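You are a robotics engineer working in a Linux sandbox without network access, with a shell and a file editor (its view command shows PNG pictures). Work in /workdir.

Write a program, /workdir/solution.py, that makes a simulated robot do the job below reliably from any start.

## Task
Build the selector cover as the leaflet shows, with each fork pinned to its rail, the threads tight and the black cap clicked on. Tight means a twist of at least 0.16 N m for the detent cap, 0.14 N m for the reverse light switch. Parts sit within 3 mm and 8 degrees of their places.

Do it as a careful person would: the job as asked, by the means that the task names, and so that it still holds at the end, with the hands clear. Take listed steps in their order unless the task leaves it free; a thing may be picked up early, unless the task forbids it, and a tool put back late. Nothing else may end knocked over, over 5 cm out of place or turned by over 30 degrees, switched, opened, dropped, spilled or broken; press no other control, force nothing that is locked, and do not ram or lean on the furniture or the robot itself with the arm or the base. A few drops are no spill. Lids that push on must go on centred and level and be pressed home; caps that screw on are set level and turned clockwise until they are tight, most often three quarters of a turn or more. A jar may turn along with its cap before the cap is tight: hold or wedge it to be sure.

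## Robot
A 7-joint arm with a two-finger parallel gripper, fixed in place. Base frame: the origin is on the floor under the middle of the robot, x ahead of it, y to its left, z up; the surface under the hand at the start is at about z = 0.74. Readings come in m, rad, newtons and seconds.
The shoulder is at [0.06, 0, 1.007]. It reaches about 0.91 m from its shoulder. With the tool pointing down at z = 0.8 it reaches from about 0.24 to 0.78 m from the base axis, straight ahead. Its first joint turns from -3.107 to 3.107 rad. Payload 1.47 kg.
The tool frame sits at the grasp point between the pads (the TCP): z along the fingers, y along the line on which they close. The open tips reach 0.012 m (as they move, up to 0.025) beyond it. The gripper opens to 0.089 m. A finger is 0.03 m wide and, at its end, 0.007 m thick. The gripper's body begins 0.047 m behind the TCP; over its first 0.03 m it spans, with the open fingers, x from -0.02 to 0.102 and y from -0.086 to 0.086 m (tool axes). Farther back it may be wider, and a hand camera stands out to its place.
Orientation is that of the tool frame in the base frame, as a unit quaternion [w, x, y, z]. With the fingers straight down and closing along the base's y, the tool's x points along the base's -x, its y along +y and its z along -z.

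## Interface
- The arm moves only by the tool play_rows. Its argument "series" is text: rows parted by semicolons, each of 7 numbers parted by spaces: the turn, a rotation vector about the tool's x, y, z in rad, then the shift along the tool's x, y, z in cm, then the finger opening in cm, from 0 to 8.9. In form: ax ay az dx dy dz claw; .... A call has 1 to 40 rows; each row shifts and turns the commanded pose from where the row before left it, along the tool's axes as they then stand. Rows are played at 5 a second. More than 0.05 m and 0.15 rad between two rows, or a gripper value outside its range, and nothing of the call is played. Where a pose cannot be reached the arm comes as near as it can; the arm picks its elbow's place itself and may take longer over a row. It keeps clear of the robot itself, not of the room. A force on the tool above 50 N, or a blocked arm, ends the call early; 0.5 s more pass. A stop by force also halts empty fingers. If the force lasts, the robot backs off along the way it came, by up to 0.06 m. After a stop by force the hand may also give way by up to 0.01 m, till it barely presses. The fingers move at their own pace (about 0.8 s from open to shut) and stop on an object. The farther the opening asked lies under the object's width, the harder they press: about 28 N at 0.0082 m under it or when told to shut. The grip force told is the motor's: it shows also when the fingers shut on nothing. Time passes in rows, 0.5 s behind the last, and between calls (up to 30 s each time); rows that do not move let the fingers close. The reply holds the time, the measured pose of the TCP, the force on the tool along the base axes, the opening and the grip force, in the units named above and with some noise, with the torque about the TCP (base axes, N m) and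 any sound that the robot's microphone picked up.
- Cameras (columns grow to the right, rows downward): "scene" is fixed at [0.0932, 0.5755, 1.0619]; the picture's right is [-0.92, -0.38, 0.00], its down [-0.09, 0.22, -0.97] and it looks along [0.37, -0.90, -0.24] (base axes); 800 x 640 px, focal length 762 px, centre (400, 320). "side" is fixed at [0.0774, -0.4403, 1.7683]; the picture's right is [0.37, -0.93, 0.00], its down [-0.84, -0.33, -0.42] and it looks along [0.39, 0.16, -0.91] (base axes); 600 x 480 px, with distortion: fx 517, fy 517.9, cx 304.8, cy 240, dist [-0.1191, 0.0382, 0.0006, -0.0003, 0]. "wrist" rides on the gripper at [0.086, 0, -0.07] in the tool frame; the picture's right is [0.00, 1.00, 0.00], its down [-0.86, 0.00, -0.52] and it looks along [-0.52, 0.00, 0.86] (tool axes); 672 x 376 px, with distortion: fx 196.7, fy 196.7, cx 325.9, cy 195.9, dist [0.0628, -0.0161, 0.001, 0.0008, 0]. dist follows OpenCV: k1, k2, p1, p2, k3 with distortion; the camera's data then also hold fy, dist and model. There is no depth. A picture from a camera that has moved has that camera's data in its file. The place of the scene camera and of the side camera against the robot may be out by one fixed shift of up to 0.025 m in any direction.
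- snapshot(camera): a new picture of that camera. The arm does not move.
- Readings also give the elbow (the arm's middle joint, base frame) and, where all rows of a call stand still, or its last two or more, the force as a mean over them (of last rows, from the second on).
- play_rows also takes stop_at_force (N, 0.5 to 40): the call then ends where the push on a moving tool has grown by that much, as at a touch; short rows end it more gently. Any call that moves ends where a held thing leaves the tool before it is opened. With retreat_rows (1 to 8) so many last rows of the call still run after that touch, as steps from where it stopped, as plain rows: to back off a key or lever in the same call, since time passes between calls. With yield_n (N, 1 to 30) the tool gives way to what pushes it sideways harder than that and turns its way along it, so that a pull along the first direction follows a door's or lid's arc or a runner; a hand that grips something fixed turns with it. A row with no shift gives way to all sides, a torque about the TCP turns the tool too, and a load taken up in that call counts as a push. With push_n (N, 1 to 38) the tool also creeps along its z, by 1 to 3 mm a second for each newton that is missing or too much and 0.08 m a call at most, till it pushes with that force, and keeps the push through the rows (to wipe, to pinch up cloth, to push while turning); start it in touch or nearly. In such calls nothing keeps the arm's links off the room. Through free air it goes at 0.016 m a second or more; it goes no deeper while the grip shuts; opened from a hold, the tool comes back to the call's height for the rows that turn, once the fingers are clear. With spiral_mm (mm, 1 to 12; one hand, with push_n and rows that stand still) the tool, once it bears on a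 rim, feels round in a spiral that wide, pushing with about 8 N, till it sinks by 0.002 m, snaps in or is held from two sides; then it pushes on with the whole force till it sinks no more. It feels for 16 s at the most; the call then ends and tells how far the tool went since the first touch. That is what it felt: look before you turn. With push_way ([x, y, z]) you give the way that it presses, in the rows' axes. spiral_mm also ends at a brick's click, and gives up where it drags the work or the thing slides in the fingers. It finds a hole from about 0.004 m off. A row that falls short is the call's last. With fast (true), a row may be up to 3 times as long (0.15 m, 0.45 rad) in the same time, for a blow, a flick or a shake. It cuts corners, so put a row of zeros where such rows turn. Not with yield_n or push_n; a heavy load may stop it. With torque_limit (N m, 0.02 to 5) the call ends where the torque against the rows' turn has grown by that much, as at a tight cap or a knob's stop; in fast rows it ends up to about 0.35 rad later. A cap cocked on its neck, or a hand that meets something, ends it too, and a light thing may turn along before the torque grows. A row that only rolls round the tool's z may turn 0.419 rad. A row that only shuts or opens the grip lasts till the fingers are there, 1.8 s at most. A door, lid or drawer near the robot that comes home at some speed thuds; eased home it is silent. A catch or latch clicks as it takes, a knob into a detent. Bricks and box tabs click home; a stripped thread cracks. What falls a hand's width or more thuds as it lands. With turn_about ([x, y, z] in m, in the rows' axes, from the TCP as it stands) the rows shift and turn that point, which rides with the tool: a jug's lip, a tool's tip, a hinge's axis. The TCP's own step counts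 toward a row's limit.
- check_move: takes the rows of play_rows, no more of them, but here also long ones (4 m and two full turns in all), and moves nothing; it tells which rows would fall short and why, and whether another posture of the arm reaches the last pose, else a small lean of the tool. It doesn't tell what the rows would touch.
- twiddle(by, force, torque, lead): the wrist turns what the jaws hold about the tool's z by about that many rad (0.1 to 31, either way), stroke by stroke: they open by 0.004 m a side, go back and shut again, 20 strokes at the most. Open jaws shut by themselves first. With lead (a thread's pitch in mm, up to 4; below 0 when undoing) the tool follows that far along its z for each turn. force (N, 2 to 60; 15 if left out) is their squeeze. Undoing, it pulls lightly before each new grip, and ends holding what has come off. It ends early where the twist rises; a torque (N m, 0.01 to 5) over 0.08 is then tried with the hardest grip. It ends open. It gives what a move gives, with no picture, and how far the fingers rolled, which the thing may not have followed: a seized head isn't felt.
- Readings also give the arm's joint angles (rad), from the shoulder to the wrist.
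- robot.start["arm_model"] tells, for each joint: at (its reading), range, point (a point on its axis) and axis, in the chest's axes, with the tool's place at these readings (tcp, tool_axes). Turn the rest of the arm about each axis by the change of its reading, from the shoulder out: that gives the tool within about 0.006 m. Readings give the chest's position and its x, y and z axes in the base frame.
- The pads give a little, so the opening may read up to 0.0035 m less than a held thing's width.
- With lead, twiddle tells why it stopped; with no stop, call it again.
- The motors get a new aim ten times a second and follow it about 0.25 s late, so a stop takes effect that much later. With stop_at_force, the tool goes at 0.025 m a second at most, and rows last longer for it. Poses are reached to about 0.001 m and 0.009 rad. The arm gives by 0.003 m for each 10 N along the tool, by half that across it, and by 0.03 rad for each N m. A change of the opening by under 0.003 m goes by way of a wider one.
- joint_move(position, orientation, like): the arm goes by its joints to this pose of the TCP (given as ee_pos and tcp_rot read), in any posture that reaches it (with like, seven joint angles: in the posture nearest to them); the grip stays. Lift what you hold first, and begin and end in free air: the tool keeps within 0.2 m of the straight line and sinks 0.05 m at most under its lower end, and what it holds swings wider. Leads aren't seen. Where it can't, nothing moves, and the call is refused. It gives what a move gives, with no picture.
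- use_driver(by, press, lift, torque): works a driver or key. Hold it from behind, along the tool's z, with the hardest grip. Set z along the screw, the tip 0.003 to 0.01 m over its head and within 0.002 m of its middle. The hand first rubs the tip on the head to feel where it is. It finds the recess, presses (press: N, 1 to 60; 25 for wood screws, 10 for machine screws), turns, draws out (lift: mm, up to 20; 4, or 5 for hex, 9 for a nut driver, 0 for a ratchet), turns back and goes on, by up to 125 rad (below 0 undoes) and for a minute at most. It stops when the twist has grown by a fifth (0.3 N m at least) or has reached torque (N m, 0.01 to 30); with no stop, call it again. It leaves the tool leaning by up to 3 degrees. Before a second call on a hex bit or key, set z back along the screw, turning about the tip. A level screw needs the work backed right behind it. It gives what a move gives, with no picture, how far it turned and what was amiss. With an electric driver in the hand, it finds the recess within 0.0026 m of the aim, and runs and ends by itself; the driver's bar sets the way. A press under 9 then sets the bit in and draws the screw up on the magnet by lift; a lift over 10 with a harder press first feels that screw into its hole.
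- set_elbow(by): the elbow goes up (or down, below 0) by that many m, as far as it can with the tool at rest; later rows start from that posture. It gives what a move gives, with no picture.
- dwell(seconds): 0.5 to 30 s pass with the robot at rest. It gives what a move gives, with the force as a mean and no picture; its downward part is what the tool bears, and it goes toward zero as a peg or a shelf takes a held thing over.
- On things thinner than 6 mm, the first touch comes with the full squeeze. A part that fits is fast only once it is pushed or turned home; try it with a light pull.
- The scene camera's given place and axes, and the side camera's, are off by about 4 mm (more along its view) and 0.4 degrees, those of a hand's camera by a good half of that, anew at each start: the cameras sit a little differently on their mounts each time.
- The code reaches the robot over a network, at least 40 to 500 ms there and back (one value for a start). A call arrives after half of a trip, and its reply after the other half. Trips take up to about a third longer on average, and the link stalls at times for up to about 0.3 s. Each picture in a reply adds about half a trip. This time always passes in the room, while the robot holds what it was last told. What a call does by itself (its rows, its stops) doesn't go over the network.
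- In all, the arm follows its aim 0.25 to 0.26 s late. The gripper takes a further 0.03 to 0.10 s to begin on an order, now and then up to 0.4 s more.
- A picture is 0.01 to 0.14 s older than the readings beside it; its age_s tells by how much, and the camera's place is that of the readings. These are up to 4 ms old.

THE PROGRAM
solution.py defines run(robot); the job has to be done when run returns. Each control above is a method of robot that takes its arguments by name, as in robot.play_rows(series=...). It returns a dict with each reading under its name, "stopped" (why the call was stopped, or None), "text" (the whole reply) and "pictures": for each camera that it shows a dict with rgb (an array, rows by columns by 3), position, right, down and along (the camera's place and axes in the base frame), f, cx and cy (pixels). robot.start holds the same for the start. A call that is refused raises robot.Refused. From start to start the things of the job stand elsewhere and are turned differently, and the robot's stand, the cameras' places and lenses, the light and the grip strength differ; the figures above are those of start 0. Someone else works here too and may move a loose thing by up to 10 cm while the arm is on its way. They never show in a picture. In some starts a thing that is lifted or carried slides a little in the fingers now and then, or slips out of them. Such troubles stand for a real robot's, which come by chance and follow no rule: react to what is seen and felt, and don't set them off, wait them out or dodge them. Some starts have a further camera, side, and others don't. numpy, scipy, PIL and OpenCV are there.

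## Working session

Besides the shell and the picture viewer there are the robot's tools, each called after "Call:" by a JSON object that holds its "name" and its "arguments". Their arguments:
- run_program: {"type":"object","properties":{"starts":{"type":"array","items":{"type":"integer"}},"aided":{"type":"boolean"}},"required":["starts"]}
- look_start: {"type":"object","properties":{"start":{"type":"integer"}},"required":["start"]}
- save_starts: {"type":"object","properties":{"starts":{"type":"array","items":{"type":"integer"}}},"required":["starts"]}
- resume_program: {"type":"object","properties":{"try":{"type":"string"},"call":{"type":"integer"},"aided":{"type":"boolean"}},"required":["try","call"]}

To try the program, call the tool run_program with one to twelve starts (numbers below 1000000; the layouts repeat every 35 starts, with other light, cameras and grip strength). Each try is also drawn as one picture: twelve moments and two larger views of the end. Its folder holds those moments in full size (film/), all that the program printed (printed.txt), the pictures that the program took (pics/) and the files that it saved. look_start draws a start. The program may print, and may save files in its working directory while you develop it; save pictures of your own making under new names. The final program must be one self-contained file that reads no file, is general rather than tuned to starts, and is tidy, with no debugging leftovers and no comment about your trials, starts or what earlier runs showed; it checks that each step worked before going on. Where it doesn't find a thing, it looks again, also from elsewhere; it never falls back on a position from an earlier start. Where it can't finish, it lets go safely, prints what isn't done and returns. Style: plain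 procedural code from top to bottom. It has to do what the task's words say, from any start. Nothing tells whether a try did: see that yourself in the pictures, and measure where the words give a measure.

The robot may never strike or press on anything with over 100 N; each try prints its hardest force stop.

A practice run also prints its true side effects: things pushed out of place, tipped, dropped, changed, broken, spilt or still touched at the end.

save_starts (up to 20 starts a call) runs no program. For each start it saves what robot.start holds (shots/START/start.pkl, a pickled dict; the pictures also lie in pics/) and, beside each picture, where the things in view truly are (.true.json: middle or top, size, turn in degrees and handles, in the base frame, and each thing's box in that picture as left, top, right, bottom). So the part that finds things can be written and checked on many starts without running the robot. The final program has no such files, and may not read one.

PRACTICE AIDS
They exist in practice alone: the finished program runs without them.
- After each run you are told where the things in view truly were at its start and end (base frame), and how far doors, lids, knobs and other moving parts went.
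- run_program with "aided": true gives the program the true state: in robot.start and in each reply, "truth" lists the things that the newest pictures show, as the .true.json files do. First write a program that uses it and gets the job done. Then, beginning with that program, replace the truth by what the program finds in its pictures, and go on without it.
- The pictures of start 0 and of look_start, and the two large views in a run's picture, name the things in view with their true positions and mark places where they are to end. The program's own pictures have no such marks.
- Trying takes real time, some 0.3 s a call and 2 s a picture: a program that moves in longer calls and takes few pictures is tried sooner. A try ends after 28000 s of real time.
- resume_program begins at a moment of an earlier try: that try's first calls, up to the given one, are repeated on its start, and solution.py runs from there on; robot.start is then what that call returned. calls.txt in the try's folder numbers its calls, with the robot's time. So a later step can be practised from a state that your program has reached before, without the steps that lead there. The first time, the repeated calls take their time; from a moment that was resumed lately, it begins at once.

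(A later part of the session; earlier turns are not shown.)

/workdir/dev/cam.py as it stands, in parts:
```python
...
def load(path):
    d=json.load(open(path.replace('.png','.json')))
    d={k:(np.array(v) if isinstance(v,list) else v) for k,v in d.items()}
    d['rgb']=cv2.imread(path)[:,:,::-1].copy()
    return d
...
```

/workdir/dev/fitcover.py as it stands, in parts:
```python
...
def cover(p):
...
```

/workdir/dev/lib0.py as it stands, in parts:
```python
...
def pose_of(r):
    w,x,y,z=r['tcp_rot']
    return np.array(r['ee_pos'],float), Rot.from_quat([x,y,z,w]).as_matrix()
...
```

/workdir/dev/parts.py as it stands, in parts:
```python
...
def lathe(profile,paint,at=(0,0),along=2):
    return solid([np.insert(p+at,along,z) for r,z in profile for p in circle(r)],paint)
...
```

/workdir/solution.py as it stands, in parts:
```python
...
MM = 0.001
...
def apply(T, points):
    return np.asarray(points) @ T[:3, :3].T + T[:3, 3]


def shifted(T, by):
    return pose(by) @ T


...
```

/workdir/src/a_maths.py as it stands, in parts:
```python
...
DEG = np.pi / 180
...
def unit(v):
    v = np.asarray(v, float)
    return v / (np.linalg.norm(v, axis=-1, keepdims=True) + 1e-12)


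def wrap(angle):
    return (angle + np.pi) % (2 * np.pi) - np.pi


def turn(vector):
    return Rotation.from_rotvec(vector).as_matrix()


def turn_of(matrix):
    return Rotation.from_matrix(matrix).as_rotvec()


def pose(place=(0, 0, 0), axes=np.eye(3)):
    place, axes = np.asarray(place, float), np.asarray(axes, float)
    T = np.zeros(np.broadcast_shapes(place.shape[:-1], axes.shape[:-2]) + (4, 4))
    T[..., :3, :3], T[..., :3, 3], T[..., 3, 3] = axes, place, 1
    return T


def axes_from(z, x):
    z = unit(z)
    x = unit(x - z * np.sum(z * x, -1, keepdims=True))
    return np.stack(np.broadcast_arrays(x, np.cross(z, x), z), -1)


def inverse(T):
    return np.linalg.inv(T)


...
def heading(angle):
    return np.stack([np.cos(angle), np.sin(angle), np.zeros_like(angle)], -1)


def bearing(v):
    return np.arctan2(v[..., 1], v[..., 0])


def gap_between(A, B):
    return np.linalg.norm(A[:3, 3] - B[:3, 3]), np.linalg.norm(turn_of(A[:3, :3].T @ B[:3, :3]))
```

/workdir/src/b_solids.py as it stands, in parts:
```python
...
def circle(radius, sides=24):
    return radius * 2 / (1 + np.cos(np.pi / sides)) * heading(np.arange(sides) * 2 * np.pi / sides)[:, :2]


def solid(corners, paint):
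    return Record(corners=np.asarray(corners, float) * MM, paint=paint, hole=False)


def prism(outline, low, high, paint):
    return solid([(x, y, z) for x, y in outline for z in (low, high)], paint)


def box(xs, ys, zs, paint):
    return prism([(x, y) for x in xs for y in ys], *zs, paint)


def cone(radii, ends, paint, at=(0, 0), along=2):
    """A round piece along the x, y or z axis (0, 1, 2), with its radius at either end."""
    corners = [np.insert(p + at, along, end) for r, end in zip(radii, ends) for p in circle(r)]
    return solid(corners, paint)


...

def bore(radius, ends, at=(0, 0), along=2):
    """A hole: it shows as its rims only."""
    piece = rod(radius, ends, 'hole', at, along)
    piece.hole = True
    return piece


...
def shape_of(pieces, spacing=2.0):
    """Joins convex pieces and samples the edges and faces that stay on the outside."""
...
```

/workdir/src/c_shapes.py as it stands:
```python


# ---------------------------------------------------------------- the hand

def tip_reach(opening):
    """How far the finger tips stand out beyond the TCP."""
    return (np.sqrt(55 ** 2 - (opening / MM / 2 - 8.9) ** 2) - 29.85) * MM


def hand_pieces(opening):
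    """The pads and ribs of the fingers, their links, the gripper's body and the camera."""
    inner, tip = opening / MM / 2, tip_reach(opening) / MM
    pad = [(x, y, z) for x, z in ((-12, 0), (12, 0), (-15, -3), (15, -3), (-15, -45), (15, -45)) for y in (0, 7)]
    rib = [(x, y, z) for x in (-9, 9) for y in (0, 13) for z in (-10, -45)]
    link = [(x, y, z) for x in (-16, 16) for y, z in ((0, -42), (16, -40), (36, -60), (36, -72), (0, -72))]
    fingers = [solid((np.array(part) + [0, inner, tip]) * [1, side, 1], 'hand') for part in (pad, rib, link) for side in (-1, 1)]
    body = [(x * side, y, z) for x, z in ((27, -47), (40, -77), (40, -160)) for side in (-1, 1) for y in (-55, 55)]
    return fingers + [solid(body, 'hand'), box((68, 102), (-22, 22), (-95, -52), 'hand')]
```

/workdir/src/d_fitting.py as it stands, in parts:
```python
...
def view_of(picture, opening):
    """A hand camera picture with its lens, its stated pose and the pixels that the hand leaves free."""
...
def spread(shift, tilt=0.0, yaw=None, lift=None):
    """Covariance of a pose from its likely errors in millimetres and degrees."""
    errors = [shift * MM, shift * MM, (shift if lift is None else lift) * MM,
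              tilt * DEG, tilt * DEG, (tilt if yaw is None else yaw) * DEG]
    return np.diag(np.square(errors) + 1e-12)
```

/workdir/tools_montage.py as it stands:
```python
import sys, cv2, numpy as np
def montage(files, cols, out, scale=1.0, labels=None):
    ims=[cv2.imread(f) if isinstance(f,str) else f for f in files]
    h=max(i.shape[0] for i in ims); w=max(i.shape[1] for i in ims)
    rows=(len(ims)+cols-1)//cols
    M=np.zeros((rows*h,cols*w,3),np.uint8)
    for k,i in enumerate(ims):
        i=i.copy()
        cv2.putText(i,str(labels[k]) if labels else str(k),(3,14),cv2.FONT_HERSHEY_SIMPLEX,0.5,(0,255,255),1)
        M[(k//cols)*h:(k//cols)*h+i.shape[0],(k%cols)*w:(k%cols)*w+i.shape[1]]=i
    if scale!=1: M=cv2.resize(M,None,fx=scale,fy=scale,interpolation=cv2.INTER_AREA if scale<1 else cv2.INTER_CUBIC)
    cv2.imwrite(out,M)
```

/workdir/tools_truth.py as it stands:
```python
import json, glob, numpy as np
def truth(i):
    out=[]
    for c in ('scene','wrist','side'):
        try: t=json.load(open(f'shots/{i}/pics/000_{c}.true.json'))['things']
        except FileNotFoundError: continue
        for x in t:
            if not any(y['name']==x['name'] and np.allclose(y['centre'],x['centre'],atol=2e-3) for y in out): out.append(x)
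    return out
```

View /workdir/tmp/a.png

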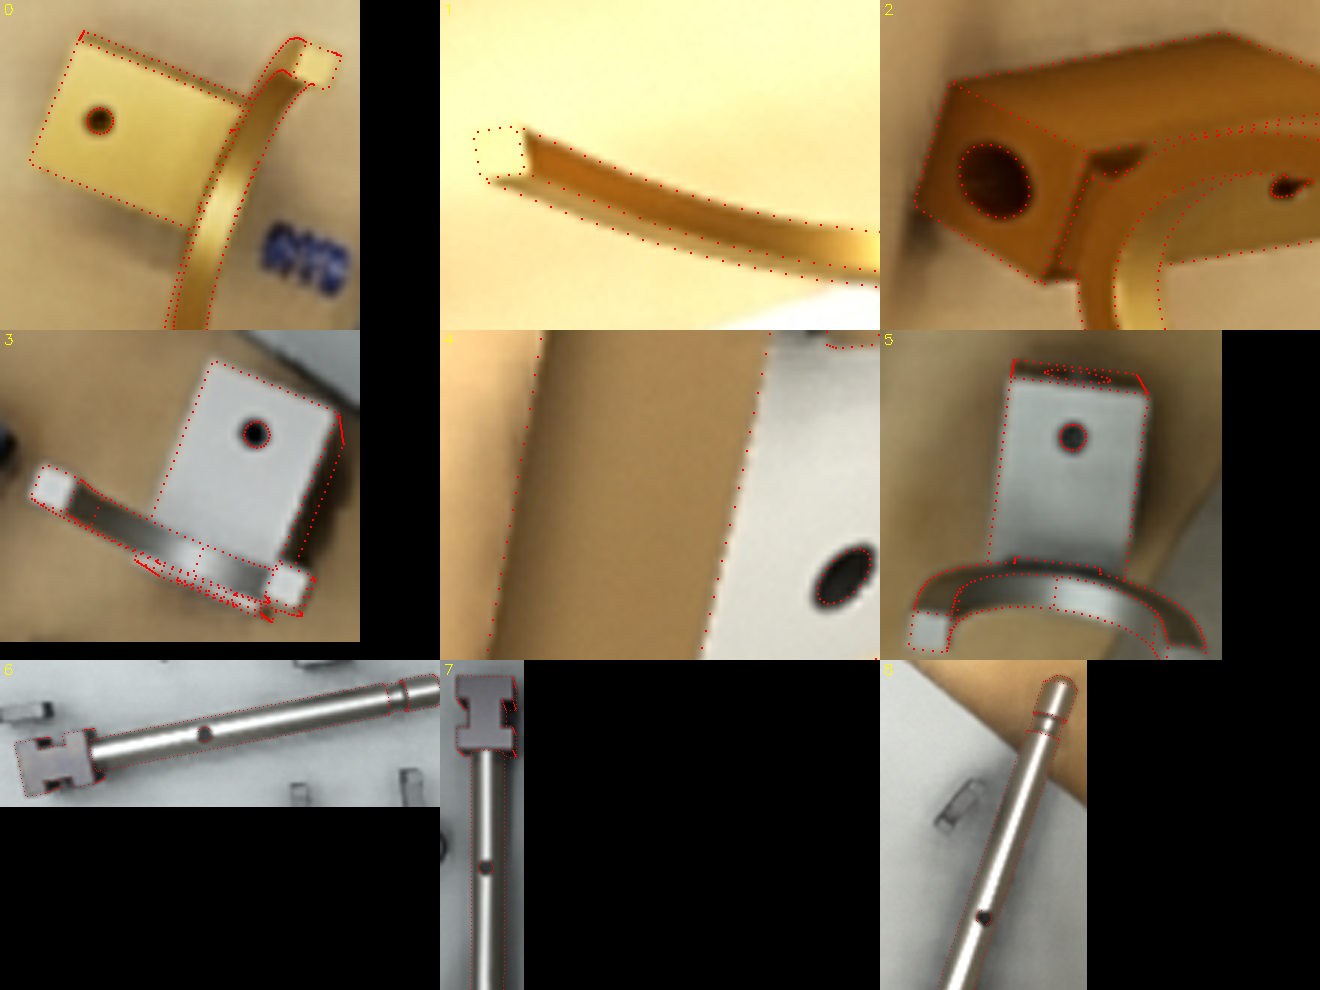

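```bash
cd /workdir; python - <<'E'
s=open('src/b_solids.py').read()
a=s.index('def cone(');b=s.index('def bore(')
s=s[:a]+'''def lathe(profile, paint, at=(0, 0), along=2):
    """A round piece along the x, y or z axis (0, 1, 2), from pairs of radius and height."""
    return solid([np.insert(p + at, along, height) for radius, height in profile for p in circle(radius)], paint)


def rod(radius, ends, paint, at=(0, 0), along=2):
    return lathe([(radius, end) for end in ends], paint, at, along)


def hexagon(radius, ends, paint, at=(0, 0), phase=0):
    return prism(radius * heading(np.arange(phase, 360, 60) * DEG)[:, :2] + at, *ends, paint)


'''+s[b:]
open('src/b_solids.py','w').write(s)
E
cat >> src/c_shapes.py <<'E'


# ---------------------------------------------------------------- the parts

def cover_pieces():
    """Origin under the middle of the base; the rails run along y and go in from -y."""
    half = [(52, -67.7), (103.8, -58.7), (109.7, -51.5), (109.7, 6), (106, 14), (55.8, 67.8)]
    pieces = [box((-115, 115), (-75, 75), (0, 11.3), 'blue'),
              prism([(s * x, y) for x, y in half for s in (-1, 1)], 11.3, 18.3, 'grey'),
              rod(12.7, (18.3, 29.8), 'grey', (-90, -38)), bore(7.3, (17, 29.8), (-90, -38)),
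              rod(10, (18.3, 25.7), 'grey', (90, -38)), rod(4.7, (25.7, 35), 'grey', (90, -38))]
    for s in (-1, 1):
        x = 34 * s
        pieces += [box((x - 15.3, x + 15.3), (-33.3, 11.3), (18.3, 27.3), 'blue'),
                   box((27.8 * s, 47.7 * s), (-61.8, -44.2), (18.3, 53.7), 'grey'),
                   box((20.3 * s, 27.8 * s), (-58.5, -47.5), (18.3, 34.5), 'grey'),
                   box((x - 15, x + 15), (36, 64.2), (18.3, 53.8), 'grey'),
                   rod(10, (53.8, 62), 'grey', (x, 50)), bore(7, (50, 62), (x, 50)),
                   bore(6.2, (-61.8, -44.2), (x, 40), 1), bore(6.2, (36, 64.2), (x, 40), 1),
                   hexagon(5.2, (18.3, 21.6), 'grey', (91.7 * s, 2.1), 30)]
        for t in (-1, 1):
            pieces += [box((x + 12.85 * t, x + 15.3 * t), (-33.3, 11.3), (27.3, 31), 'blue'),
                       box((x - 12.85, x + 12.85), (-11 + 19.85 * t, -11 + 22.3 * t), (27.3, 31), 'blue'),
                       box((20.3 * s, 27.8 * s), (-53 + 5.5 * t, -53 + 8.8 * t), (18.3, 53.7), 'grey')]
    return pieces


def fork_pieces(radius, paint):
    """Origin under the middle of the hub; the prongs stand at its +y end."""
    centre, radii = 26 + radius, (radius - 5.8, radius - 0.2)
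    arc = np.linspace(np.pi, 2 * np.pi, 13)
    bow = [solid([(r * np.cos(a), y, centre + r * np.sin(a)) for r in radii for a in ends for y in (12.2, 17.8)], paint)
           for ends in zip(arc, arc[1:])]
    tips = [box(s * np.array(radii), (12.2, 17.8), (centre, centre + 8.8), paint) for s in (-1, 1)]
    return [box((-12, 12), (-19, 19), (0, 24), paint), box((-7.5, 7.5), (12.2, 17.8), (24, 28), paint),
            bore(6.1, (-19, 19), (0, 12), 1), bore(2.4, (0, 24), (0, -10)), *bow, *tips]


def rail_pieces():
    """Origin on the axis where the head ends; the shaft runs along +y, the pin hole along z."""
    return [rod(6, (0, 108.5), 'steel', along=1), rod(5, (108.5, 115.5), 'steel', along=1),
            lathe([(6, 115.5), (6, 127), (3.2, 130)], 'steel', along=1), bore(2.5, (-5.7, 5.7), (0, 41)),
            box((-9.8, 9.8), (-7.8, 0), (-8.7, 8.7), 'black'), box((-6, 6), (-17, -7.8), (-8.7, 8.7), 'black'),
            box((-9.8, 9.8), (-24.8, -17), (-8.7, 8.7), 'black')]


def round_pieces():
    """The turned parts by name; each stands on its origin, with its axis along z."""
    return {
        'pin': [lathe([(0.8, 0), (2.3, 4.4), (2.3, 23.5)], 'steel'), rod(6.3, (23.5, 35), 'red')],
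        'plunger': [lathe([(1.1, 0), (5.9, 4.9), (5.9, 28)], 'steel'), rod(2.9, (28, 38), 'steel')],
        'spring': [rod(5.2, (0.5, 15.5), 'navy')],
        'cap': [rod(14.3, (0, 18.5), 'gold'), rod(13.9, (18.5, 38), 'gold')],
        'breather': [rod(9.8, (0, 14.5), 'black')],
        'interlock': [lathe([(5, 9.8), (7, 11), (7, 43), (5, 44.2)], 'gold'),
                      lathe([(3, 0), (5, 2), (5, 9.8)], 'gold'), lathe([(5, 44.2), (5, 52), (3, 54)], 'gold')],
        'switch': [rod(5.5, (0, 10.3), 'steel'), hexagon(13.8, (10.3, 22), 'steel'), rod(9.8, (22, 32.7), 'green'),
                   box((-4.5, -3.5), (-3, 3), (32.7, 40), 'gold'), box((3.5, 4.5), (-3, 3), (32.7, 40), 'gold')]}


def all_shapes():
    shapes = {name: shape_of(pieces, 1.5) for name, pieces in round_pieces().items()}
    shapes.update({'big fork': shape_of(fork_pieces(28, 'gold')), 'small fork': shape_of(fork_pieces(22, 'grey')),
                   'rail': shape_of(rail_pieces()), 'cover': shape_of(cover_pieces(), 3)})
    return shapes
E
cat > src/e_arm.py <<'E'


# ---------------------------------------------------------------- the arm

SHOULDER = np.array([0.06, 0, 1.007])
DOWN = np.diag([1.0, -1, -1])
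TABLE = 0.74
WIDE = 0.089


def tool_of(reply):
    w, x, y, z = reply['tcp_rot']
    return pose(reply['ee_pos'], Rotation.from_quat([x, y, z, w]).as_matrix())


def stance_of(T):
    """A tool pose as the arm sees it: azimuth, radius, height, lean (two numbers) and spin."""
    offset = T[..., :3, 3] - SHOULDER
    azimuth = bearing(offset)
    R = turn(-azimuth[..., None] * Z) @ T[..., :3, :3]
    hinge = np.cross(-Z, R[..., 2])
    lean = unit(hinge) * np.arctan2(np.linalg.norm(hinge, axis=-1), -R[..., 2, 2])[..., None]
    spin = bearing((turn(-lean) @ R)[..., 0])
    return np.stack([azimuth, np.hypot(offset[..., 0], offset[..., 1]), T[..., 2, 3], lean[..., 0], lean[..., 1], spin], -1)


def pose_at(stance):
    azimuth, radius, height, side, pitch, spin = np.moveaxis(np.asarray(stance, float), -1, 0)[..., None]
    place = SHOULDER * [1, 1, 0] + radius * heading(azimuth[..., 0]) + height * Z
    return pose(place, turn(azimuth * Z) @ turn(side * X + pitch * Y) @ turn(spin * Z) @ DOWN)


def chain(model, joints):
    """Tool poses, joint places and joint axes for rows of joint angles."""
    T = pose(np.tile(SHOULDER * Z, (len(joints), 1)))
    places, axes = [], []
    for angles, at, point, axis in zip(joints.T, model['at'], np.array(model['point']), unit(model['axis'])):
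        places.append(T[:, :3, :3] @ point + T[:, :3, 3])
        axes.append(T[:, :3, :3] @ axis)
        R = turn((angles - at)[:, None] * axis)
        T = T @ pose(point - R @ point, R)
    tool = pose(model['tcp'], axes_from(model['tool_axes'][2], np.array(model['tool_axes'][0])))
    return T @ tool, np.stack(places, 1), np.stack(axes, 1)


def postures(model, targets):
    """Elbow-up joint angles for tool poses, the joints' places, and the room left to the arm's limits (rad)."""
    stance = stance_of(targets)
    joints = np.tile([0, 0.3, 0, 1.7, 0, 1.0, 0], (len(targets), 1))
    joints[:, 0], joints[:, 6] = stance[:, 0], -stance[:, 5]
    for _ in range(14):
        tools, places, axes = chain(model, joints)
        miss = np.hstack([targets[:, :3, 3] - tools[:, :3, 3],
                          0.25 * turn_of(targets[:, :3, :3] @ tools[:, :3, :3].transpose(0, 2, 1))])
        J = np.concatenate([np.cross(axes, tools[:, None, :3, 3] - places), 0.25 * axes], 2)
        step = (J @ np.linalg.solve(J.transpose(0, 2, 1) @ J + 1e-5 * np.eye(6), miss[..., None]))[..., 0]
        joints += step / np.maximum(1, abs(step).max(1, keepdims=True) / 0.25)
    joints[:, 6] = wrap(joints[:, 6])
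    low, high = np.array(model['range']).T
    room = np.minimum(np.minimum(joints - low, high - joints).min(1) - 0.1, joints[:, 3] - 0.55)
    return joints, places, np.where(np.linalg.norm(miss, axis=1) < 0.001, room, -1)


def unwound(stance, last_joint):
    """The stance with its spin counted the way that the arm's last joint gets there."""
    return stance + np.eye(6)[5] * 2 * np.pi * np.round((-last_joint - stance[5]) / (2 * np.pi))


def spaced(pose_of, step, twist=0.14):
    """Poses along a path (a function of 0 to 1) that are close enough to be rows."""
    count = 1
    while True:
        poses = [pose_of(f) for f in np.linspace(0, 1, count + 1)]
        excess = (np.array([gap_between(a, b) for a, b in zip(poses, poses[1:])]) / [step, twist]).max()
        if excess <= 1:
            return poses[1:]
        count = max(count + 1, int(count * excess))


def line(A, B, step=0.02):
    swing = turn_of(B[:3, :3] @ A[:3, :3].T)
    return spaced(lambda f: pose(A[:3, 3] + f * (B[:3, 3] - A[:3, 3]), turn(f * swing) @ A[:3, :3]), step)


def rows_of(start, poses, opening):
    steps = [inverse(a) @ b for a, b in zip([start] + poses, poses)]
    return '; '.join(' '.join('%.6f' % v for v in (*turn_of(D[:3, :3]), *D[:3, 3] * 100, opening * 100)) for D in steps)


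def note(cell, reply, aim=None):
    """Keeps a reply; without an aim, the tool's measured pose is the one that rows go on from."""
    cell.reply, cell.tool = reply, tool_of(reply)
    cell.aim = cell.tool if aim is None else aim
    return reply


def play(cell, poses, **options):
    """Plays tool poses; returns why they were cut short, or None."""
    for first in range(0, len(poses), 40):
        batch = poses[first:first + 40]
        reply = cell.robot.play_rows(series=rows_of(cell.aim, batch, cell.claw), **options)
        stop = reply['stopped'] or ('out of reach' if 'out of reach' in reply['text'] else None)
        note(cell, reply, None if stop or 'push_n' in options or 'yield_n' in options else batch[-1])
        if stop:
            return stop
    return None
E
cat > dev/odd.py <<'E'
exec(open('/workdir/dev/env.py').read())
for i in range(35):
    T=truth(i);c=[t for t in T if t['name']=='selector cover'][0];p=np.array(c['centre'])-SHOULDER
    rel=wrap(c['yaw']*DEG+np.pi/2-bearing(p))/DEG
    R=[np.hypot(t['centre'][0]-.06,t['centre'][1]) for t in T]
    print(i,len(T),'r%.2f rel%4.0f'%(np.hypot(*p[:2]),rel),'far%.2f near%.2f'%(max(R),min(R)),[(t['name'].split()[-1][:3] if 'fork' not in t['name'][-4:] else t['name'][:3],t['tilt']) for t in T if t['tilt']>4])
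E
python dev/odd.py
```

```text
0 16 r0.57 rel  32 far0.80 near0.22 [('pin', 90), ('spr', 90)]
1 16 r0.49 rel 123 far0.80 near0.30 []
2 16 r0.64 rel  12 far0.83 near0.40 []
3 16 r0.63 rel 118 far0.84 near0.34 [('big', 72), ('rai', 5), ('rai', 5)]
4 16 r0.66 rel  13 far0.81 near0.40 [('cap', 36)]
5 16 r0.68 rel -12 far0.80 near0.41 [('pin', 90), ('cap', 91)]
6 16 r0.52 rel  26 far0.74 near0.32 [('rai', 90), ('pin', 90)]
7 16 r0.57 rel   1 far0.69 near0.35 [('spr', 90)]
8 16 r0.55 rel  14 far0.71 near0.32 [('big', 65), ('pin', 90)]
9 16 r0.47 rel  18 far0.77 near0.37 [('rai', 6), ('rai', 90), ('cap', 91)]
10 16 r0.57 rel  -9 far0.75 near0.38 [('rai', 83), ('rai', 90), ('cap', 91)]
11 16 r0.55 rel -53 far0.74 near0.24 [('rai', 5), ('pin', 90)]
12 16 r0.52 rel -74 far0.86 near0.37 [('rai', 6), ('pin', 90), ('cap', 180)]
13 16 r0.60 rel  13 far0.77 near0.35 [('big', 64), ('pin', 90), ('rai', 90), ('pin', 50), ('swi', 90)]
14 16 r0.58 rel -88 far0.69 near0.33 [('big', 72), ('rai', 90), ('pin', 90), ('cap', 35)]
15 16 r0.57 rel  23 far0.74 near0.28 [('plu', 90), ('swi', 90), ('cap', 35)]
16 16 r0.54 rel   8 far0.69 near0.30 [('big', 72), ('rai', 5), ('pin', 90), ('cap', 91)]
17 16 r0.51 rel  94 far0.76 near0.39 [('rai', 6), ('sma', 20), ('cap', 91)]
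18 16 r0.58 rel -47 far0.80 near0.23 []
19 16 r0.61 rel  16 far0.75 near0.36 [('rai', 6), ('spr', 90), ('rai', 6), ('pin', 90), ('cap', 91)]
20 16 r0.59 rel   0 far0.70 near0.35 [('rai', 6), ('pin', 90)]
21 16 r0.60 rel  71 far0.81 near0.39 [('pin', 90), ('rai', 6)]
22 16 r0.43 rel 158 far0.69 near0.22 [('rai', 6), ('pin', 90), ('rai', 5), ('pin', 90), ('cap', 91)]
23 16 r0.39 rel -71 far0.68 near0.32 [('rai', 6)]
24 16 r0.42 rel 120 far0.77 near0.22 [('pin', 90), ('cap', 91)]
25 16 r0.63 rel -79 far0.83 near0.45 [('rai', 6), ('rai', 90)]
26 16 r0.57 rel -77 far0.72 near0.37 [('big', 20), ('rai', 90), ('swi', 90)]
27 16 r0.55 rel  12 far0.79 near0.28 []
28 16 r0.67 rel -59 far0.83 near0.32 [('sma', 19), ('plu', 51)]
29 16 r0.58 rel   9 far0.72 near0.38 [('rai', 90), ('pin', 90), ('spr', 90), ('cap', 91)]
30 16 r0.53 rel -61 far0.78 near0.36 [('rai', 5), ('cap', 180)]
31 16 r0.60 rel   5 far0.77 near0.36 [('rai', 90), ('pin', 90)]
32 16 r0.65 rel  12 far0.81 near0.44 [('pin', 90), ('plu', 166)]
33 16 r0.59 rel 175 far0.68 near0.35 [('rai', 6), ('pin', 90), ('pin', 90)]
34 16 r0.50 rel  21 far0.70 near0.25 [('spr', 90), ('cap', 91)]
```

```bash
cd /workdir; cat > dev/build.sh <<'E'
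#!/bin/bash
# usage: build.sh [extra files]  -> solution.py
cd /workdir; cat src/*.py "$@" > solution.py; python -m py_compile solution.py && echo built $(wc -l < solution.py) lines
E
chmod +x dev/build.sh
cat > dev/mech0.py <<'E'

import pickle
np.set_printoptions(precision=2,suppress=True,linewidth=200)
NAMES={'big shift fork':'big fork','small shift fork':'small fork','selector rail':'rail','fork pin':'pin','detent plunger':'plunger','detent spring':'spring','interlock plunger':'interlock','detent cap':'cap','reverse light switch':'switch','breather cap':'breather','selector cover':'cover'}
def connect(robot):
    cell=Record(robot=robot,model=robot.start['arm_model'],claw=WIDE,mount=np.eye(4),shapes=all_shapes())
    note(cell,robot.start);return cell
def L(*a):
    with open('log.txt','a') as f: print(*a,file=f)
def say(cell,tag):
    r=cell.reply;extra=[l for l in r['text'].split('\n') if l.split(':')[0] not in('t','ee_pos','tcp_rot','force','wrist_torque','grip_width','gripper_force','joint angles','elbow','chest position','chest axes','mean force',"joints allow a turn about the tool's z of")]
    L('  ',tag,'t',r['t'],'tcp',apply(inverse(cell.cover.pose),cell.tool[:3,3])*1000 if hasattr(cell,'cover') else '','F',np.array(r.get('mean force',r['force']))@cell.cover.pose[:3,:3] if hasattr(cell,'cover') else '','w',r['grip_width'],r['gripper_force'],'q3',r['joint angles'][2],extra)
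def travel(cell,T,height=0.87):
    a=unwound(stance_of(cell.aim),cell.reply['joint angles'][6]);q,_,room=postures(cell.model,T[None]);b=unwound(stance_of(T),q[0,6])
    a2,b2=a.copy(),b.copy();a2[2]=max(a[2],height);b2[2]=max(b[2],height)
    P=line(cell.aim,pose_at(a2),0.04)+spaced(lambda f:pose_at(a2+f*(b2-a2)),0.045)+line(pose_at(b2),T,0.03)
    s=play(cell,P+[T])
    if s: say(cell,'TRAVEL '+s)
    return s
def settle(cell,T,tol=0.0003):
    for k in range(5):
        e=T[:3,3]-cell.tool[:3,3]
        if np.linalg.norm(e[:2])<tol and abs(e[2])<2*tol: break
        A=shifted(cell.aim,e*0.8);play(cell,[A,A])
    L('   settle',k,(T[:3,3]-cell.tool[:3,3])*1000,gap_between(T,cell.tool)[1]/DEG)
def look(cell):
    r=cell.robot.snapshot(camera='wrist');cell.truth=r.get('truth');return view_of(r['pictures']['wrist'],cell.reply['grip_width'])
def grip(cell,w):
    cell.claw=w;return play(cell,[cell.aim,cell.aim])
def from_truth(cell,t):
    name=NAMES[t['name']];shape=cell.shapes[name];R=turn(t['yaw']*DEG*Z)
    if name=='interlock': R=R@turn(np.pi/2*Y)
    return Record(name=name,shape=shape,pose=pose(np.array(t['centre'])-R@shape.middle,R),tilt=t['tilt'])
def calibrate(cell):
    c=cell.cover.pose[:3,3];views=[]
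    for spin,pitch in [(0,25),(1.6,0),(2.6,0),(-2.6,0),(-1.6,0)]:
        s=stance_of(pose(c*[1,1,0]+0.86*Z,DOWN));s[3:]=0,-pitch*DEG,spin
        T=pose_at(s);T=shifted(T,-0.03*unit(T[:3,0]*[1,1,0]));travel(cell,T,0.86);views.append(look(cell))
    sup=fit(cell,views,cell.cover,spread(3,0,2,0),mount_play=np.diag([0.002**2,0.002**2,0.005**2]+[0.005**2]*3),reaches=(6,4,3,2,1.5,1.5))
    L('calib',round(sup,2),cell.mount[:3,3]*1000,turn_of(cell.mount[:3,:3])/DEG)
def grasp_of(name,twist=0):
    """tool pose in part frame, width"""
    spec={'big fork':((0,-6,7),X,24),'small fork':((0,-6,7),X,24),'rail':((0,-17,-6),X,19.6),'pin':((0,0,25.5),X,12.6),'plunger':((0,0,19.5),X,11.8),'spring':((0,0,4),X,10.6),'cap':((0,0,22),X,28),'switch':((0,0,12),Y,24),'breather':((0,0,4),X,19.8),'interlock':((5,0,27),Y,14)}[name]
    down=X if name=='interlock' else -Z
    R=axes_from(down,np.cross(spec[1],down))@turn(twist*Z)
    return pose(np.array(spec[0])*MM-down*tip_reach(spec[2]*MM),R),spec[2]*MM
def spin(T): return stance_of(T)[5]
def tr(cell,name):
    for t in cell.truth:
        if NAMES[t['name']]==name: L('   truth',name,apply(inverse(cell.cover.pose),t['centre'])*1000,round(wrap(t['yaw']*DEG-bearing(cell.cover.pose[:3,0]))/DEG),t['tilt'])
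def pick(cell,th,goal,twists=(0,np.pi)):
    best=None
    for tw in twists:
        G,w=grasp_of(th.name,tw);cost=max(abs(spin(th.pose@G)),abs(spin(goal@G)))
        if best is None or cost<best[0]: best=cost,tw
    G,w=grasp_of(th.name,best[1]);cell.claw=w+0.016
    T=th.pose@G;views=[]
    for off in ([0,0.04,-0.05],[-0.05,-0.04,-0.05]):
        travel(cell,T@pose(off),0.87 if not views else 0);views.append(look(cell))
    p0=th.pose.copy();sup=fit(cell,views,th,spread(2,3 if th.name=='rail' else 0.3,3,0.5),reaches=(4,3,2,1.5))
    L(th.name,'fit',round(sup,2),(apply(th.pose,th.shape.middle)-apply(p0,th.shape.middle))*1000,turn_of(th.pose[:3,:3]@p0[:3,:3].T)/DEG)
    T=th.pose@G;play(cell,line(cell.aim,T@pose([0,0,-0.03]))+line(T@pose([0,0,-0.03]),T,0.01)+[T]);settle(cell,T)
    grip(cell,max(0,w-0.0085));say(cell,'grip')
    H=inverse(cell.tool)@th.pose
    A=shifted(cell.aim,[0,0,0.06]);s=play(cell,line(cell.aim,A,0.015)+[A,A,A]);say(cell,'lift')
    v=look(cell);h=Record(shape=th.shape,pose=v.tool@H);p0=h.pose.copy();sup=fit(cell,[v],h,spread(1,1),reaches=(3,2,1.5))
    L('   inhand',round(sup,2),(apply(h.pose,th.shape.middle)-apply(p0,th.shape.middle))@v.tool[:3,:3]*1000,turn_of(h.pose[:3,:3]@p0[:3,:3].T)@v.tool[:3,:3]/DEG)
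    return inverse(H),w
def recover(cell):
    v=look(cell);p0=cell.cover.pose.copy();sup=fit(cell,[v],cell.cover,spread(2,0,1,0),reaches=(3,2,1.5))
    L('   cover',round(sup,2),(cell.cover.pose[:3,3]-p0[:3,3])*1000,turn_of(cell.cover.pose[:3,:3]@p0[:3,:3].T)/DEG)
def seat(cell,local): return cell.cover.pose@local
def release(cell,w,name):
    grip(cell,w+0.008);say(cell,'open');A=shifted(cell.aim,[0,0,0.06]);play(cell,line(cell.aim,A,0.015)+[A]);look(cell);tr(cell,name)
def lower(cell,local,G,above,force=6,beyond=0.002,way=-Z,step=0.0015):
    d=cell.cover.pose[:3,:3]@way
    travel(cell,shifted(seat(cell,local)@G,-d*above));recover(cell);T=seat(cell,local)@G
    A=shifted(T,-d*above);play(cell,[A]);settle(cell,A)
    play(cell,line(cell.aim,shifted(cell.aim,d*(above+beyond)),step),stop_at_force=force);say(cell,'lowered')
    L('   short by',(cell.tool[:3,3]-T[:3,3])@cell.cover.pose[:3,:3]*1000)
    return T
def start(robot):
    cell=connect(robot);cell.things=[from_truth(cell,t) for t in robot.start['truth']]
    cell.cover=[t for t in cell.things if t.name=='cover'][0];return cell
def get(cell,name,k=0): return [t for t in cell.things if t.name==name][k]
def at(x,y,z,R=np.eye(3)): return pose(np.array([x,y,z])*MM,R)
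E
cat > dev/m1.py <<'E'
def run(robot):
    cell=start(robot);calibrate(cell)
    for name,x in(('big fork',-34),('small fork',34)):
        local=at(x,-11,28);G,w=pick(cell,get(cell,name),seat(cell,local));lower(cell,local,G,0.012);release(cell,w,name)
    for k,x in enumerate((-34,34)):
        local=at(x,-62,40);G,w=pick(cell,get(cell,'rail',k),seat(cell,local));lower(cell,local,G,0.138,way=Y,force=8,step=0.003);release(cell,w,'rail')
    print(open('log.txt').read()[-10:])
E
dev/build.sh dev/mech0.py dev/m1.py
```

```text
built 616 lines
```

Call:
{"name": "run_program", "arguments": {"starts": [7], "aided": true}}

```text
start 7: the program ran to its end; ended at 153 s after 108 calls; force stops 0; side effects: none; picture: runs/009_start7/film.png
truly, at the start (base frame, m): selector cover middle [0.471, 0.4, 0.771], turned -45.0 degrees; big shift fork middle [0.307, 0.38, 0.771], turned -116.0 degrees; selector rail middle [0.215, 0.555, 0.758], turned -138.0 degrees; fork pin middle [0.363, 0.583, 0.757], turned 172.0 degrees; detent plunger middle [0.326, 0.595, 0.769], turned 123.0 degrees; detent spring middle [0.04, 0.539, 0.745], turned -44.0 degrees; small shift fork middle [0.698, 0.273, 0.768], turned 26.0 degrees; selector rail middle [0.646, 0.034, 0.755], turned -103.0 degrees; fork pin middle [0.398, 0.284, 0.757], turned -148.0 degrees; detent plunger middle [0.345, 0.204, 0.759], turned 87.0 degrees; detent spring middle [0.454, 0.256, 0.748], turned -162.0 degrees; interlock plunger middle [0.186, 0.416, 0.757], turned -139.0 degrees; detent cap middle [0.102, 0.645, 0.759], turned 162.0 degrees; detent cap middle [0.373, 0.148, 0.759], turned -77.0 degrees; reverse light switch middle [0.461, 0.072, 0.76], turned -26.0 degrees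; breather cap middle [0.419, 0.117, 0.747], turned 85.0 degrees
truly, at the end (base frame, m): selector cover middle [0.471, 0.4, 0.771], turned -45.0 degrees; big shift fork middle [0.439, 0.417, 0.799], turned -45.0 degrees; selector rail middle [0.408, 0.387, 0.78], turned -45.0 degrees; fork pin middle [0.363, 0.583, 0.757], turned 172.0 degrees; detent plunger middle [0.326, 0.595, 0.769], turned 123.0 degrees; detent spring middle [0.04, 0.539, 0.745], turned -44.0 degrees; small shift fork middle [0.487, 0.368, 0.796], turned -45.0 degrees; selector rail middle [0.404, 0.258, 0.754], turned 48.0 degrees; fork pin middle [0.34, 0.287, 0.747], turned -96.0 degrees; detent plunger middle [0.375, 0.169, 0.746], turned -83.0 degrees; detent spring middle [0.454, 0.256, 0.748], turned -162.0 degrees; interlock plunger middle [0.186, 0.416, 0.757], turned -139.0 degrees; detent cap middle [0.102, 0.645, 0.759], turned 162.0 degrees; detent cap middle [0.373, 0.148, 0.759], turned -77.0 degrees; reverse light switch middle [0.461, 0.072, 0.76], turned -26.0 degrees; breather cap middle [0.419, 0.117, 0.747], turned 85.0 degrees
  ] 93 90
```

```bash
cd /workdir; cat runs/009_start7/log.txt | cut -c1-330
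```

```text
calib 0.77 [-0.45  1.9   1.  ] [-0.1   0.27  0.08]
big fork fit 0.67 [0.23 0.21 0.45] [-0.02  0.04 -0.59]
   settle 3 [-0.04  0.2  -0.08] 0.2508193365905186
   grip t 36.5 tcp [-106.7  -131.61   31.2 ] F [-0.06 -0.12 -0.07] w 0.0239 23.4 q3 -0.476 []
   lift t 38.7 tcp [-107.05 -131.26   92.1 ] F [-0.01  0.1  -1.14] w 0.0239 22.6 q3 -0.576 []
   inhand 0.81 [-0.06  0.31  0.05] [ 0.09 -0.21  0.1 ]
   cover 0.65 [ 0.2  -0.17  0.  ] [-0. -0.  0.]
   settle 4 [ 0.23 -0.02  0.05] 0.2947586188953791
   lowered t 49.7 tcp [-33.73 -16.47  59.3 ] F [-1.56  0.57  0.8 ] w 0.0239 22.3 q3 -0.386 []
   short by [0.11 0.41 0.15]
   open t 50.9 tcp [-33.24 -16.96  57.9 ] F [-0.18  0.36  0.25] w 0.0317 0.1 q3 -0.384 []
   truth big fork [-33.52 -11.16  59.  ] 0 0
   TRAVEL out of reach t 55.6 tcp [234.66  99.9  129.6 ] F [ 0.92  0.07 -0.3 ] w 0.0394 0.0 q3 -0.208 ['out of reach, approached as far as the arm can: row 10 (row 10: the arm is stretched; short by 0.036 m and 0.122 rad)']
small fork fit 0.67 [0.12 0.73 0.17] [-0.05 -0.04  0.22]
   settle 4 [ 0.27  0.05 -0.06] 0.28315909161714004
   grip t 67.2 tcp [255.86  69.06  31.8 ] F [ 0.06 -0.06  0.05] w 0.0238 27.5 q3 -0.089 []
   lift t 69.3 tcp [255.58  68.78  91.1 ] F [ 0.01 -0.05 -0.47] w 0.0238 27.5 q3 -0.082 []
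   inhand 0.59 [-0.2  -0.2  -0.33] [ 0.02  0.27 -0.  ]
   cover 0.59 [-0.2   0.09  0.  ] [-0.   -0.    0.08]
   settle 4 [ 0.02  0.35 -0.48] 0.15001852237869603
   lowered t 81.3 tcp [ 33.9  -17.02  60.  ] F [ 1.2  -1.06  1.9 ] w 0.0238 27.8 q3 -0.295 []
   short by [ 0.31 -0.05 -0.02]
   open t 82.5 tcp [ 33.98 -16.81  57.9 ] F [-0.04  0.06  0.35] w 0.0321 0.1 q3 -0.295 []
   truth small fork [ 34.55 -11.15  56.  ] 0 0
rail fit 0.81 [ 0.33 -0.04 -0.15] [ 0.87  1.34 -0.36]
   settle 4 [-0.74  0.97  0.16] 0.2881095876909834
   grip t 99.0 tcp [-357.7   -66.35   38.8 ] F [ 0.04 -0.02  0.2 ] w 0.0203 23.8 q3 -0.363 []
   lift t 101.2 tcp [-357.42  -66.07   99.2 ] F [ 0.48 -0.18 -1.51] w 0.0203 23.7 q3 -0.386 []
   inhand 0.81 [-0.49 -0.11  0.6 ] [-0.03  0.12 -0.15]
   cover 0.0 [0. 0. 0.] [0. 0. 0.]
   settle 4 [-0.84 -0.31  0.82] 0.14418262615869565
   lowered t 118.7 tcp [ -34.22 -121.91   59.3 ] F [ 1.34 -0.5  -0.9 ] w 0.0203 24.2 q3 -0.482 ["stopped in row 34: the force on the tool changed by as much as was asked; the commanded pose now lies on the row's line, as far along as the tool got"]
   short by [ -0.32 -43.99   0.18]
   open t 119.9 tcp [ -34.58 -121.56   59.5 ] F [ 0.35 -0.31 -0.29] w 0.0274 0.0 q3 -0.482 []
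   truth rail [-34.82 -53.46  40.  ] 0 1
   truth rail [ 382.95 -135.48   15.  ] -58 4
rail fit 0.73 [-0.37  0.2   0.1 ] [0.31 4.15 0.01]
   settle 4 [0.68 0.03 0.79] 0.19880700924361153
   grip t 136.0 tcp [ 324.27 -171.8    38.6 ] F [ 0.27 -0.14  0.09] w 0.0202 25.1 q3 -0.679 []
   lift t 138.3 tcp [ 323.7  -171.66   98.7 ] F [ 0.18 -0.12 -1.64] w 0.0202 25.1 q3 -0.764 []
   inhand 0.74 [-0.45  0.12  0.54] [-0.03 -0.01 -0.09]
   cover 0.0 [0. 0. 0.] [0. 0. 0.]
   settle 4 [ 0.35  0.52 -0.18] 0.19741717673251738
   lowered t 149.5 tcp [  33.94 -207.02   59.2 ] F [ 0.92 -1.35 -0.7 ] w 0.0202 24.5 q3 -0.62 ["stopped in row 6: the force on the tool changed by as much as was asked; the commanded pose now lies on the row's line, as far along as the tool got"]
   short by [  -0.22 -127.51    0.68]
   open t 150.7 tcp [  33.45 -206.1    59.  ] F [ 0.13 -0.5  -0.05] w 0.0277 0.0 q3 -0.618 ['heard: thud']
   truth rail [-34.82 -53.46  40.  ] 0 1
   truth rail [  53.41 -147.66   14.  ] 93 90
```

```bash
cd /workdir; sed -n '50,64p' runs/009_start7/calls.txt | cut -c1-150; grep -n "82\.\|83\.\|84\.\|85\." runs/009_start7/calls.txt | cut -c1-100
```

```text
50 74.7 s play_rows
51 75.7 s play_rows
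52 76.7 s play_rows
53 77.7 s play_rows
54 78.7 s play_rows
55 81.3 s play_rows
56 82.5 s play_rows
57 84.3 s play_rows
58 84.4 s snapshot
59 88.3 s play_rows
60 88.4 s snapshot
61 90.2 s play_rows
62 90.3 s snapshot
63 92.6 s play_rows
64 93.6 s play_rows
56:56 82.5 s play_rows
57:57 84.3 s play_rows
58:58 84.4 s snapshot
```

```bash
cd /workdir; cat >> dev/mech0.py <<'E'
def resumed(robot,s):
    import sys;sys.path.insert(0,'/workdir')
    import os;cwd=os.getcwd();os.chdir('/workdir')
    from tools_truth import truth
    T=truth(s);model=pickle.load(open(f'shots/{s}/start.pkl','rb'))['arm_model'];os.chdir(cwd)
    cell=Record(robot=robot,model=model,claw=0.05,mount=np.eye(4),shapes=all_shapes())
    note(cell,robot.dwell(seconds=0.5));cell.claw=cell.reply['grip_width']
    cell.things=[from_truth(cell,t) for t in T];cell.cover=get(cell,'cover')
    f=f'/workdir/tmp/cal{s}.pkl'
    if os.path.exists(f): cell.mount,cell.cover.pose=pickle.load(open(f,'rb'))
    else:
        cell.claw=WIDE;calibrate(cell);pickle.dump((cell.mount,cell.cover.pose),open(f,'wb'))
    return cell
def still(cell,tag,n=3):
    play(cell,[cell.aim]*n);say(cell,tag);L('      torque',np.array(cell.reply['wrist_torque'])@cell.cover.pose[:3,:3]*100,'rot',turn_of(cell.tool[:3,:3]@cell.ref[:3,:3].T)@cell.cover.pose[:3,:3]/DEG if hasattr(cell,'ref') else '')
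E
cat > dev/m1.py <<'E'
def run(robot):
    cell=resumed(robot,7)
    for k,x in enumerate((-34,34)):
        local=at(x,-62,40);G,w=pick(cell,get(cell,'rail',k),seat(cell,local))
        T=seat(cell,local)@G;d=cell.cover.pose[:3,1];A=shifted(T,-d*0.134);cell.ref=T
        travel(cell,shifted(A,[0,0,0.06]));say(cell,'above');note(cell,robot.set_elbow(by=0.1),cell.aim);say(cell,'elbow');L(cell.reply['joint angles'])
        travel(cell,A,0);settle(cell,A);still(cell,'front');way=list(d@cell.aim[:3,:3])
        robot.snapshot(camera='scene');look(cell);tr(cell,'rail')
        play(cell,[cell.aim]*3,push_n=8,push_way=way,spiral_mm=4);say(cell,'spiral');still(cell,'after')
        for j in range(3):
            left=(T[:3,3]-cell.tool[:3,3])@d
            if left<0.001: break
            if k==0: play(cell,[cell.aim]*20,push_n=10,push_way=way)
            else: play(cell,line(cell.aim,shifted(cell.aim,d*(left+0.002)),0.004),yield_n=2,stop_at_force=12)
            say(cell,'push');still(cell,'after')
        if (T[:3,3]-cell.tool[:3,3])@d>0.1: return
        release(cell,w,'rail');tr(cell,'cover');tr(cell,'big fork');tr(cell,'small fork')
E
dev/build.sh dev/mech0.py dev/m1.py
```

```text
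built 641 lines
```

Call:
{"name": "resume_program", "arguments": {"try": "009_start7", "call": 58, "aided": true}}

```text
start 7: the program ran to its end; ended at 228 s after 76 calls; force stops 0; side effects: none; picture: runs/010_start7/film.png
truly, at the start (base frame, m): selector cover middle [0.471, 0.4, 0.771], turned -45.0 degrees; big shift fork middle [0.307, 0.38, 0.771], turned -116.0 degrees; selector rail middle [0.215, 0.555, 0.758], turned -138.0 degrees; fork pin middle [0.363, 0.583, 0.757], turned 172.0 degrees; detent plunger middle [0.326, 0.595, 0.769], turned 123.0 degrees; detent spring middle [0.04, 0.539, 0.745], turned -44.0 degrees; small shift fork middle [0.698, 0.273, 0.768], turned 26.0 degrees; selector rail middle [0.646, 0.034, 0.755], turned -103.0 degrees; fork pin middle [0.398, 0.284, 0.757], turned -148.0 degrees; detent plunger middle [0.345, 0.204, 0.759], turned 87.0 degrees; detent spring middle [0.454, 0.256, 0.748], turned -162.0 degrees; interlock plunger middle [0.186, 0.416, 0.757], turned -139.0 degrees; detent cap middle [0.102, 0.645, 0.759], turned 162.0 degrees; detent cap middle [0.373, 0.148, 0.759], turned -77.0 degrees; reverse light switch middle [0.461, 0.072, 0.76], turned -26.0 degrees; breather cap middle [0.419, 0.117, 0.747], turned 85.0 degrees
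truly, at the end (base frame, m): selector cover middle [0.471, 0.4, 0.771], turned -45.0 degrees; big shift fork middle [0.439, 0.417, 0.799], turned -45.0 degrees; selector rail middle [0.413, 0.391, 0.78], turned -45.0 degrees; fork pin middle [0.363, 0.583, 0.757], turned 172.0 degrees; detent plunger middle [0.326, 0.595, 0.769], turned 123.0 degrees; detent spring middle [0.04, 0.539, 0.745], turned -44.0 degrees; small shift fork middle [0.487, 0.368, 0.796], turned -45.0 degrees; selector rail middle [0.474, 0.357, 0.803], turned -45.0 degrees; fork pin middle [0.427, 0.314, 0.757], turned 62.0 degrees; detent plunger middle [0.327, 0.192, 0.746], turned 123.0 degrees; detent spring middle [0.454, 0.256, 0.748], turned -162.0 degrees; interlock plunger middle [0.186, 0.416, 0.757], turned -139.0 degrees; detent cap middle [0.102, 0.645, 0.759], turned 162.0 degrees; detent cap middle [0.373, 0.148, 0.759], turned -77.0 degrees; reverse light switch middle [0.461, 0.072, 0.76], turned -26.0 degrees; breather cap middle [0.419, 0.117, 0.747], turned 85.0 degrees
```

```bash
cd /workdir; cat $(ls -d runs/* | tail -1)/log.txt | cut -c1-420
```

```text
calib 0.68 [-0.57  2.23  0.81] [-0.02  0.3  -0.03]
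rail fit 0.81 [0.61 0.05 0.02] [ 1.14  1.33 -0.18]
   settle 2 [0.17 0.22 0.46] 0.30297999110724466
   grip t 118.8 tcp [-358.53  -66.33   38.8 ] F [-0.13  0.32  0.17] w 0.0201 24.9 q3 -0.449 []
   lift t 121.0 tcp [-358.32  -66.69   98.2 ] F [ 0.03  0.28 -1.64] w 0.0201 24.8 q3 -0.48 []
   inhand 0.81 [-0.65  0.34  0.51] [ 0.03  0.22 -0.04]
   above t 124.8 tcp [ -33.07 -212.18  117.2 ] F [ 0.21  0.49 -1.2 ] w 0.0201 25.3 q3 -0.654 []
   elbow t 125.7 tcp [ -33.21 -212.03  117.3 ] F [ 0.99 -0.28 -2.2 ] w 0.0201 25.1 q3 -0.654 ['out of reach, approached as far as the arm can: row 1']
[1.508, -0.229, -0.654, 2.58, -0.213, 0.759, 0.23]
   settle 2 [ 0.19 -0.17  0.59] 0.141110514819923
   front t 130.5 tcp [ -33.92 -213.02   58.1 ] F [ 0.15 -0.13 -1.68] w 0.0201 25.0 q3 -0.682 []
      torque [-8.49 -2.81 -1.  ] rot [-0.1  -0.09  0.04]
   truth rail [ -33.56 -143.94   39.  ] 0 0
   truth rail [ 382.94 -135.61   15.  ] -58 4
   spiral t 143.4 tcp [ -34.18 -133.12   58.4 ] F [ 0.01  0.04 -0.52] w 0.0201 24.8 q3 -0.606 []
   after t 144.6 tcp [ -34.18 -133.12   58.4 ] F [-0.26  0.22  0.22] w 0.0201 25.4 q3 -0.606 []
      torque [-3.53  2.13  2.  ] rot [-0.1  -0.09  0.04]
   push t 149.2 tcp [ -34.14 -115.72   57.5 ] F [ 0.25 -7.57  2.03] w 0.0201 24.7 q3 -0.581 []
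   after t 150.4 tcp [ -34.21 -115.65   57.5 ] F [  1.21 -11.3    3.32] w 0.0201 24.9 q3 -0.581 []
      torque [-14.85  -2.09  -8.  ] rot [-0.65 -0.24 -0.07]
   push t 155.0 tcp [ -34.07 -115.65   57.3 ] F [ 0.34 -9.99  2.55] w 0.0201 24.9 q3 -0.579 []
   after t 156.2 tcp [ -34.07 -115.65   57.3 ] F [ 0.64 -9.75  2.18] w 0.0201 25.2 q3 -0.579 []
      torque [-11.31   1.44  -4.  ] rot [-0.71 -0.09  0.04]
   push t 160.8 tcp [ -34.07 -115.65   57.3 ] F [ 0.52 -9.96  2.51] w 0.0201 24.7 q3 -0.578 []
   after t 162.0 tcp [ -34.07 -115.65   57.3 ] F [ 0.57 -9.6   2.34] w 0.0201 25.1 q3 -0.578 []
      torque [-15.57  -5.62  -4.  ] rot [-0.71 -0.09  0.04]
   open t 164.1 tcp [ -34.14 -115.58   57.4 ] F [-0.08 -0.05 -0.19] w 0.0275 0.1 q3 -0.578 []
   truth rail [-34.07 -47.06  40.  ] 0 1
   truth rail [ 382.94 -135.61   15.  ] -58 4
   truth cover [ 0.68  0.24 31.  ] 0 0
   truth big fork [-33.99 -10.29  59.  ] 0 0
   truth small fork [ 34.6  -11.14  56.  ] 0 0
rail fit 0.72 [-0.23  0.48  0.2 ] [0.16 4.45 0.21]
   settle 4 [-0.41 -0.26  0.09] 0.7069368613825736
   grip t 180.1 tcp [ 324.82 -170.91   39.4 ] F [ 0.05 -0.23 -0.02] w 0.0199 25.2 q3 -0.747 []
   lift t 182.3 tcp [ 325.31 -172.4    99.  ] F [-0.04  0.11 -1.96] w 0.0199 25.3 q3 -0.843 []
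   inhand 0.73 [-0.46 -0.02  0.4 ] [ 0.   -0.01  0.21]
   above t 185.3 tcp [  34.19 -208.28  119.9 ] F [-0.99 -0.42 -2.2 ] w 0.0199 24.8 q3 -0.691 []
   elbow t 186.2 tcp [  34.05 -208.42  119.2 ] F [-0.14  0.71 -1.  ] w 0.0199 25.3 q3 -0.689 ['out of reach, approached as far as the arm can: row 1']
[1.351, -0.232, -0.689, 2.574, -0.202, 0.744, 0.04]
   settle 4 [ 0.37 -0.55  0.48] 0.4716555276531488
   front t 194.0 tcp [  33.12 -212.59   58.5 ] F [-0.15  0.05 -1.55] w 0.0199 24.3 q3 -0.726 []
      torque [-7.07  0.01  1.  ] rot [ 0.45  0.07 -0.13]
   truth rail [-34.07 -47.06  40.  ] 0 1
   truth rail [  32.91 -144.08   47.  ] 0 6
   spiral t 214.1 tcp [  29.04 -132.82   60.7 ] F [-0.22 -4.71 -1.64] w 0.0199 25.2 q3 -0.609 ['the tool went since the first touch: [0.0497, 0.0561, 0.0033]']
   after t 215.3 tcp [  29.04 -132.82   60.7 ] F [ 0.06  0.07 -1.48] w 0.0199 25.5 q3 -0.609 []
      torque [-7.78 -2.11  2.  ] rot [ 3.68  0.09 -0.14]
   push t 217.6 tcp [  29.22 -112.18   58.  ] F [ 0.57  0.28 -0.7 ] w 0.0199 25.0 q3 -0.576 ["stopped in row 9: the force on the tool changed by as much as was asked; the commanded pose now lies on the row's line, as far along as the tool got"]
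   after t 218.8 tcp [  29.37 -112.18   58.3 ] F [-0.04 -0.11 -1.48] w 0.0199 24.8 q3 -0.576 []
      torque [-11.31   0.02  -1.  ] rot [ 2.45  0.11 -0.24]
   push t 221.3 tcp [ 29.99 -83.89  65.2 ] F [-0.57  0.14 -0.9 ] w 0.0199 25.9 q3 -0.552 ["stopped in row 9: the force on the tool changed by as much as was asked; the commanded pose now lies on the row's line, as far along as the tool got"]
   after t 222.5 tcp [ 30.13 -84.18  65.2 ] F [-0.06 -0.07 -2.01] w 0.0199 25.0 q3 -0.552 []
      torque [-7.79 -4.93  1.  ] rot [ 2.45  0.11 -0.35]
   push t 223.7 tcp [ 30.56 -80.64  67.1 ] F [ 0.07 -1.63  0.4 ] w 0.0199 25.9 q3 -0.55 ["stopped in row 2: the force on the tool changed by as much as was asked; the commanded pose now lies on the row's line, as far along as the tool got"]
   after t 224.9 tcp [ 30.56 -80.64  67.1 ] F [ 0.01 -0.91 -0.97] w 0.0199 25.2 q3 -0.55 []
      torque [-7.07  1.43  1.  ] rot [ 2.55  0.07 -0.35]
   open t 226.1 tcp [ 30.56 -80.64  67.1 ] F [ 0.24 -0.27 -0.14] w 0.0277 0.5 q3 -0.55 []
   truth rail [-34.07 -47.06  40.  ] 0 1
   truth rail [ 33.15 -28.11  63.  ] 0 15
   truth cover [ 0.68  0.24 31.  ] 0 0
   truth big fork [-33.99 -10.29  59.  ] 0 0
   truth small fork [ 34.6  -11.14  56.  ] 0 0
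```

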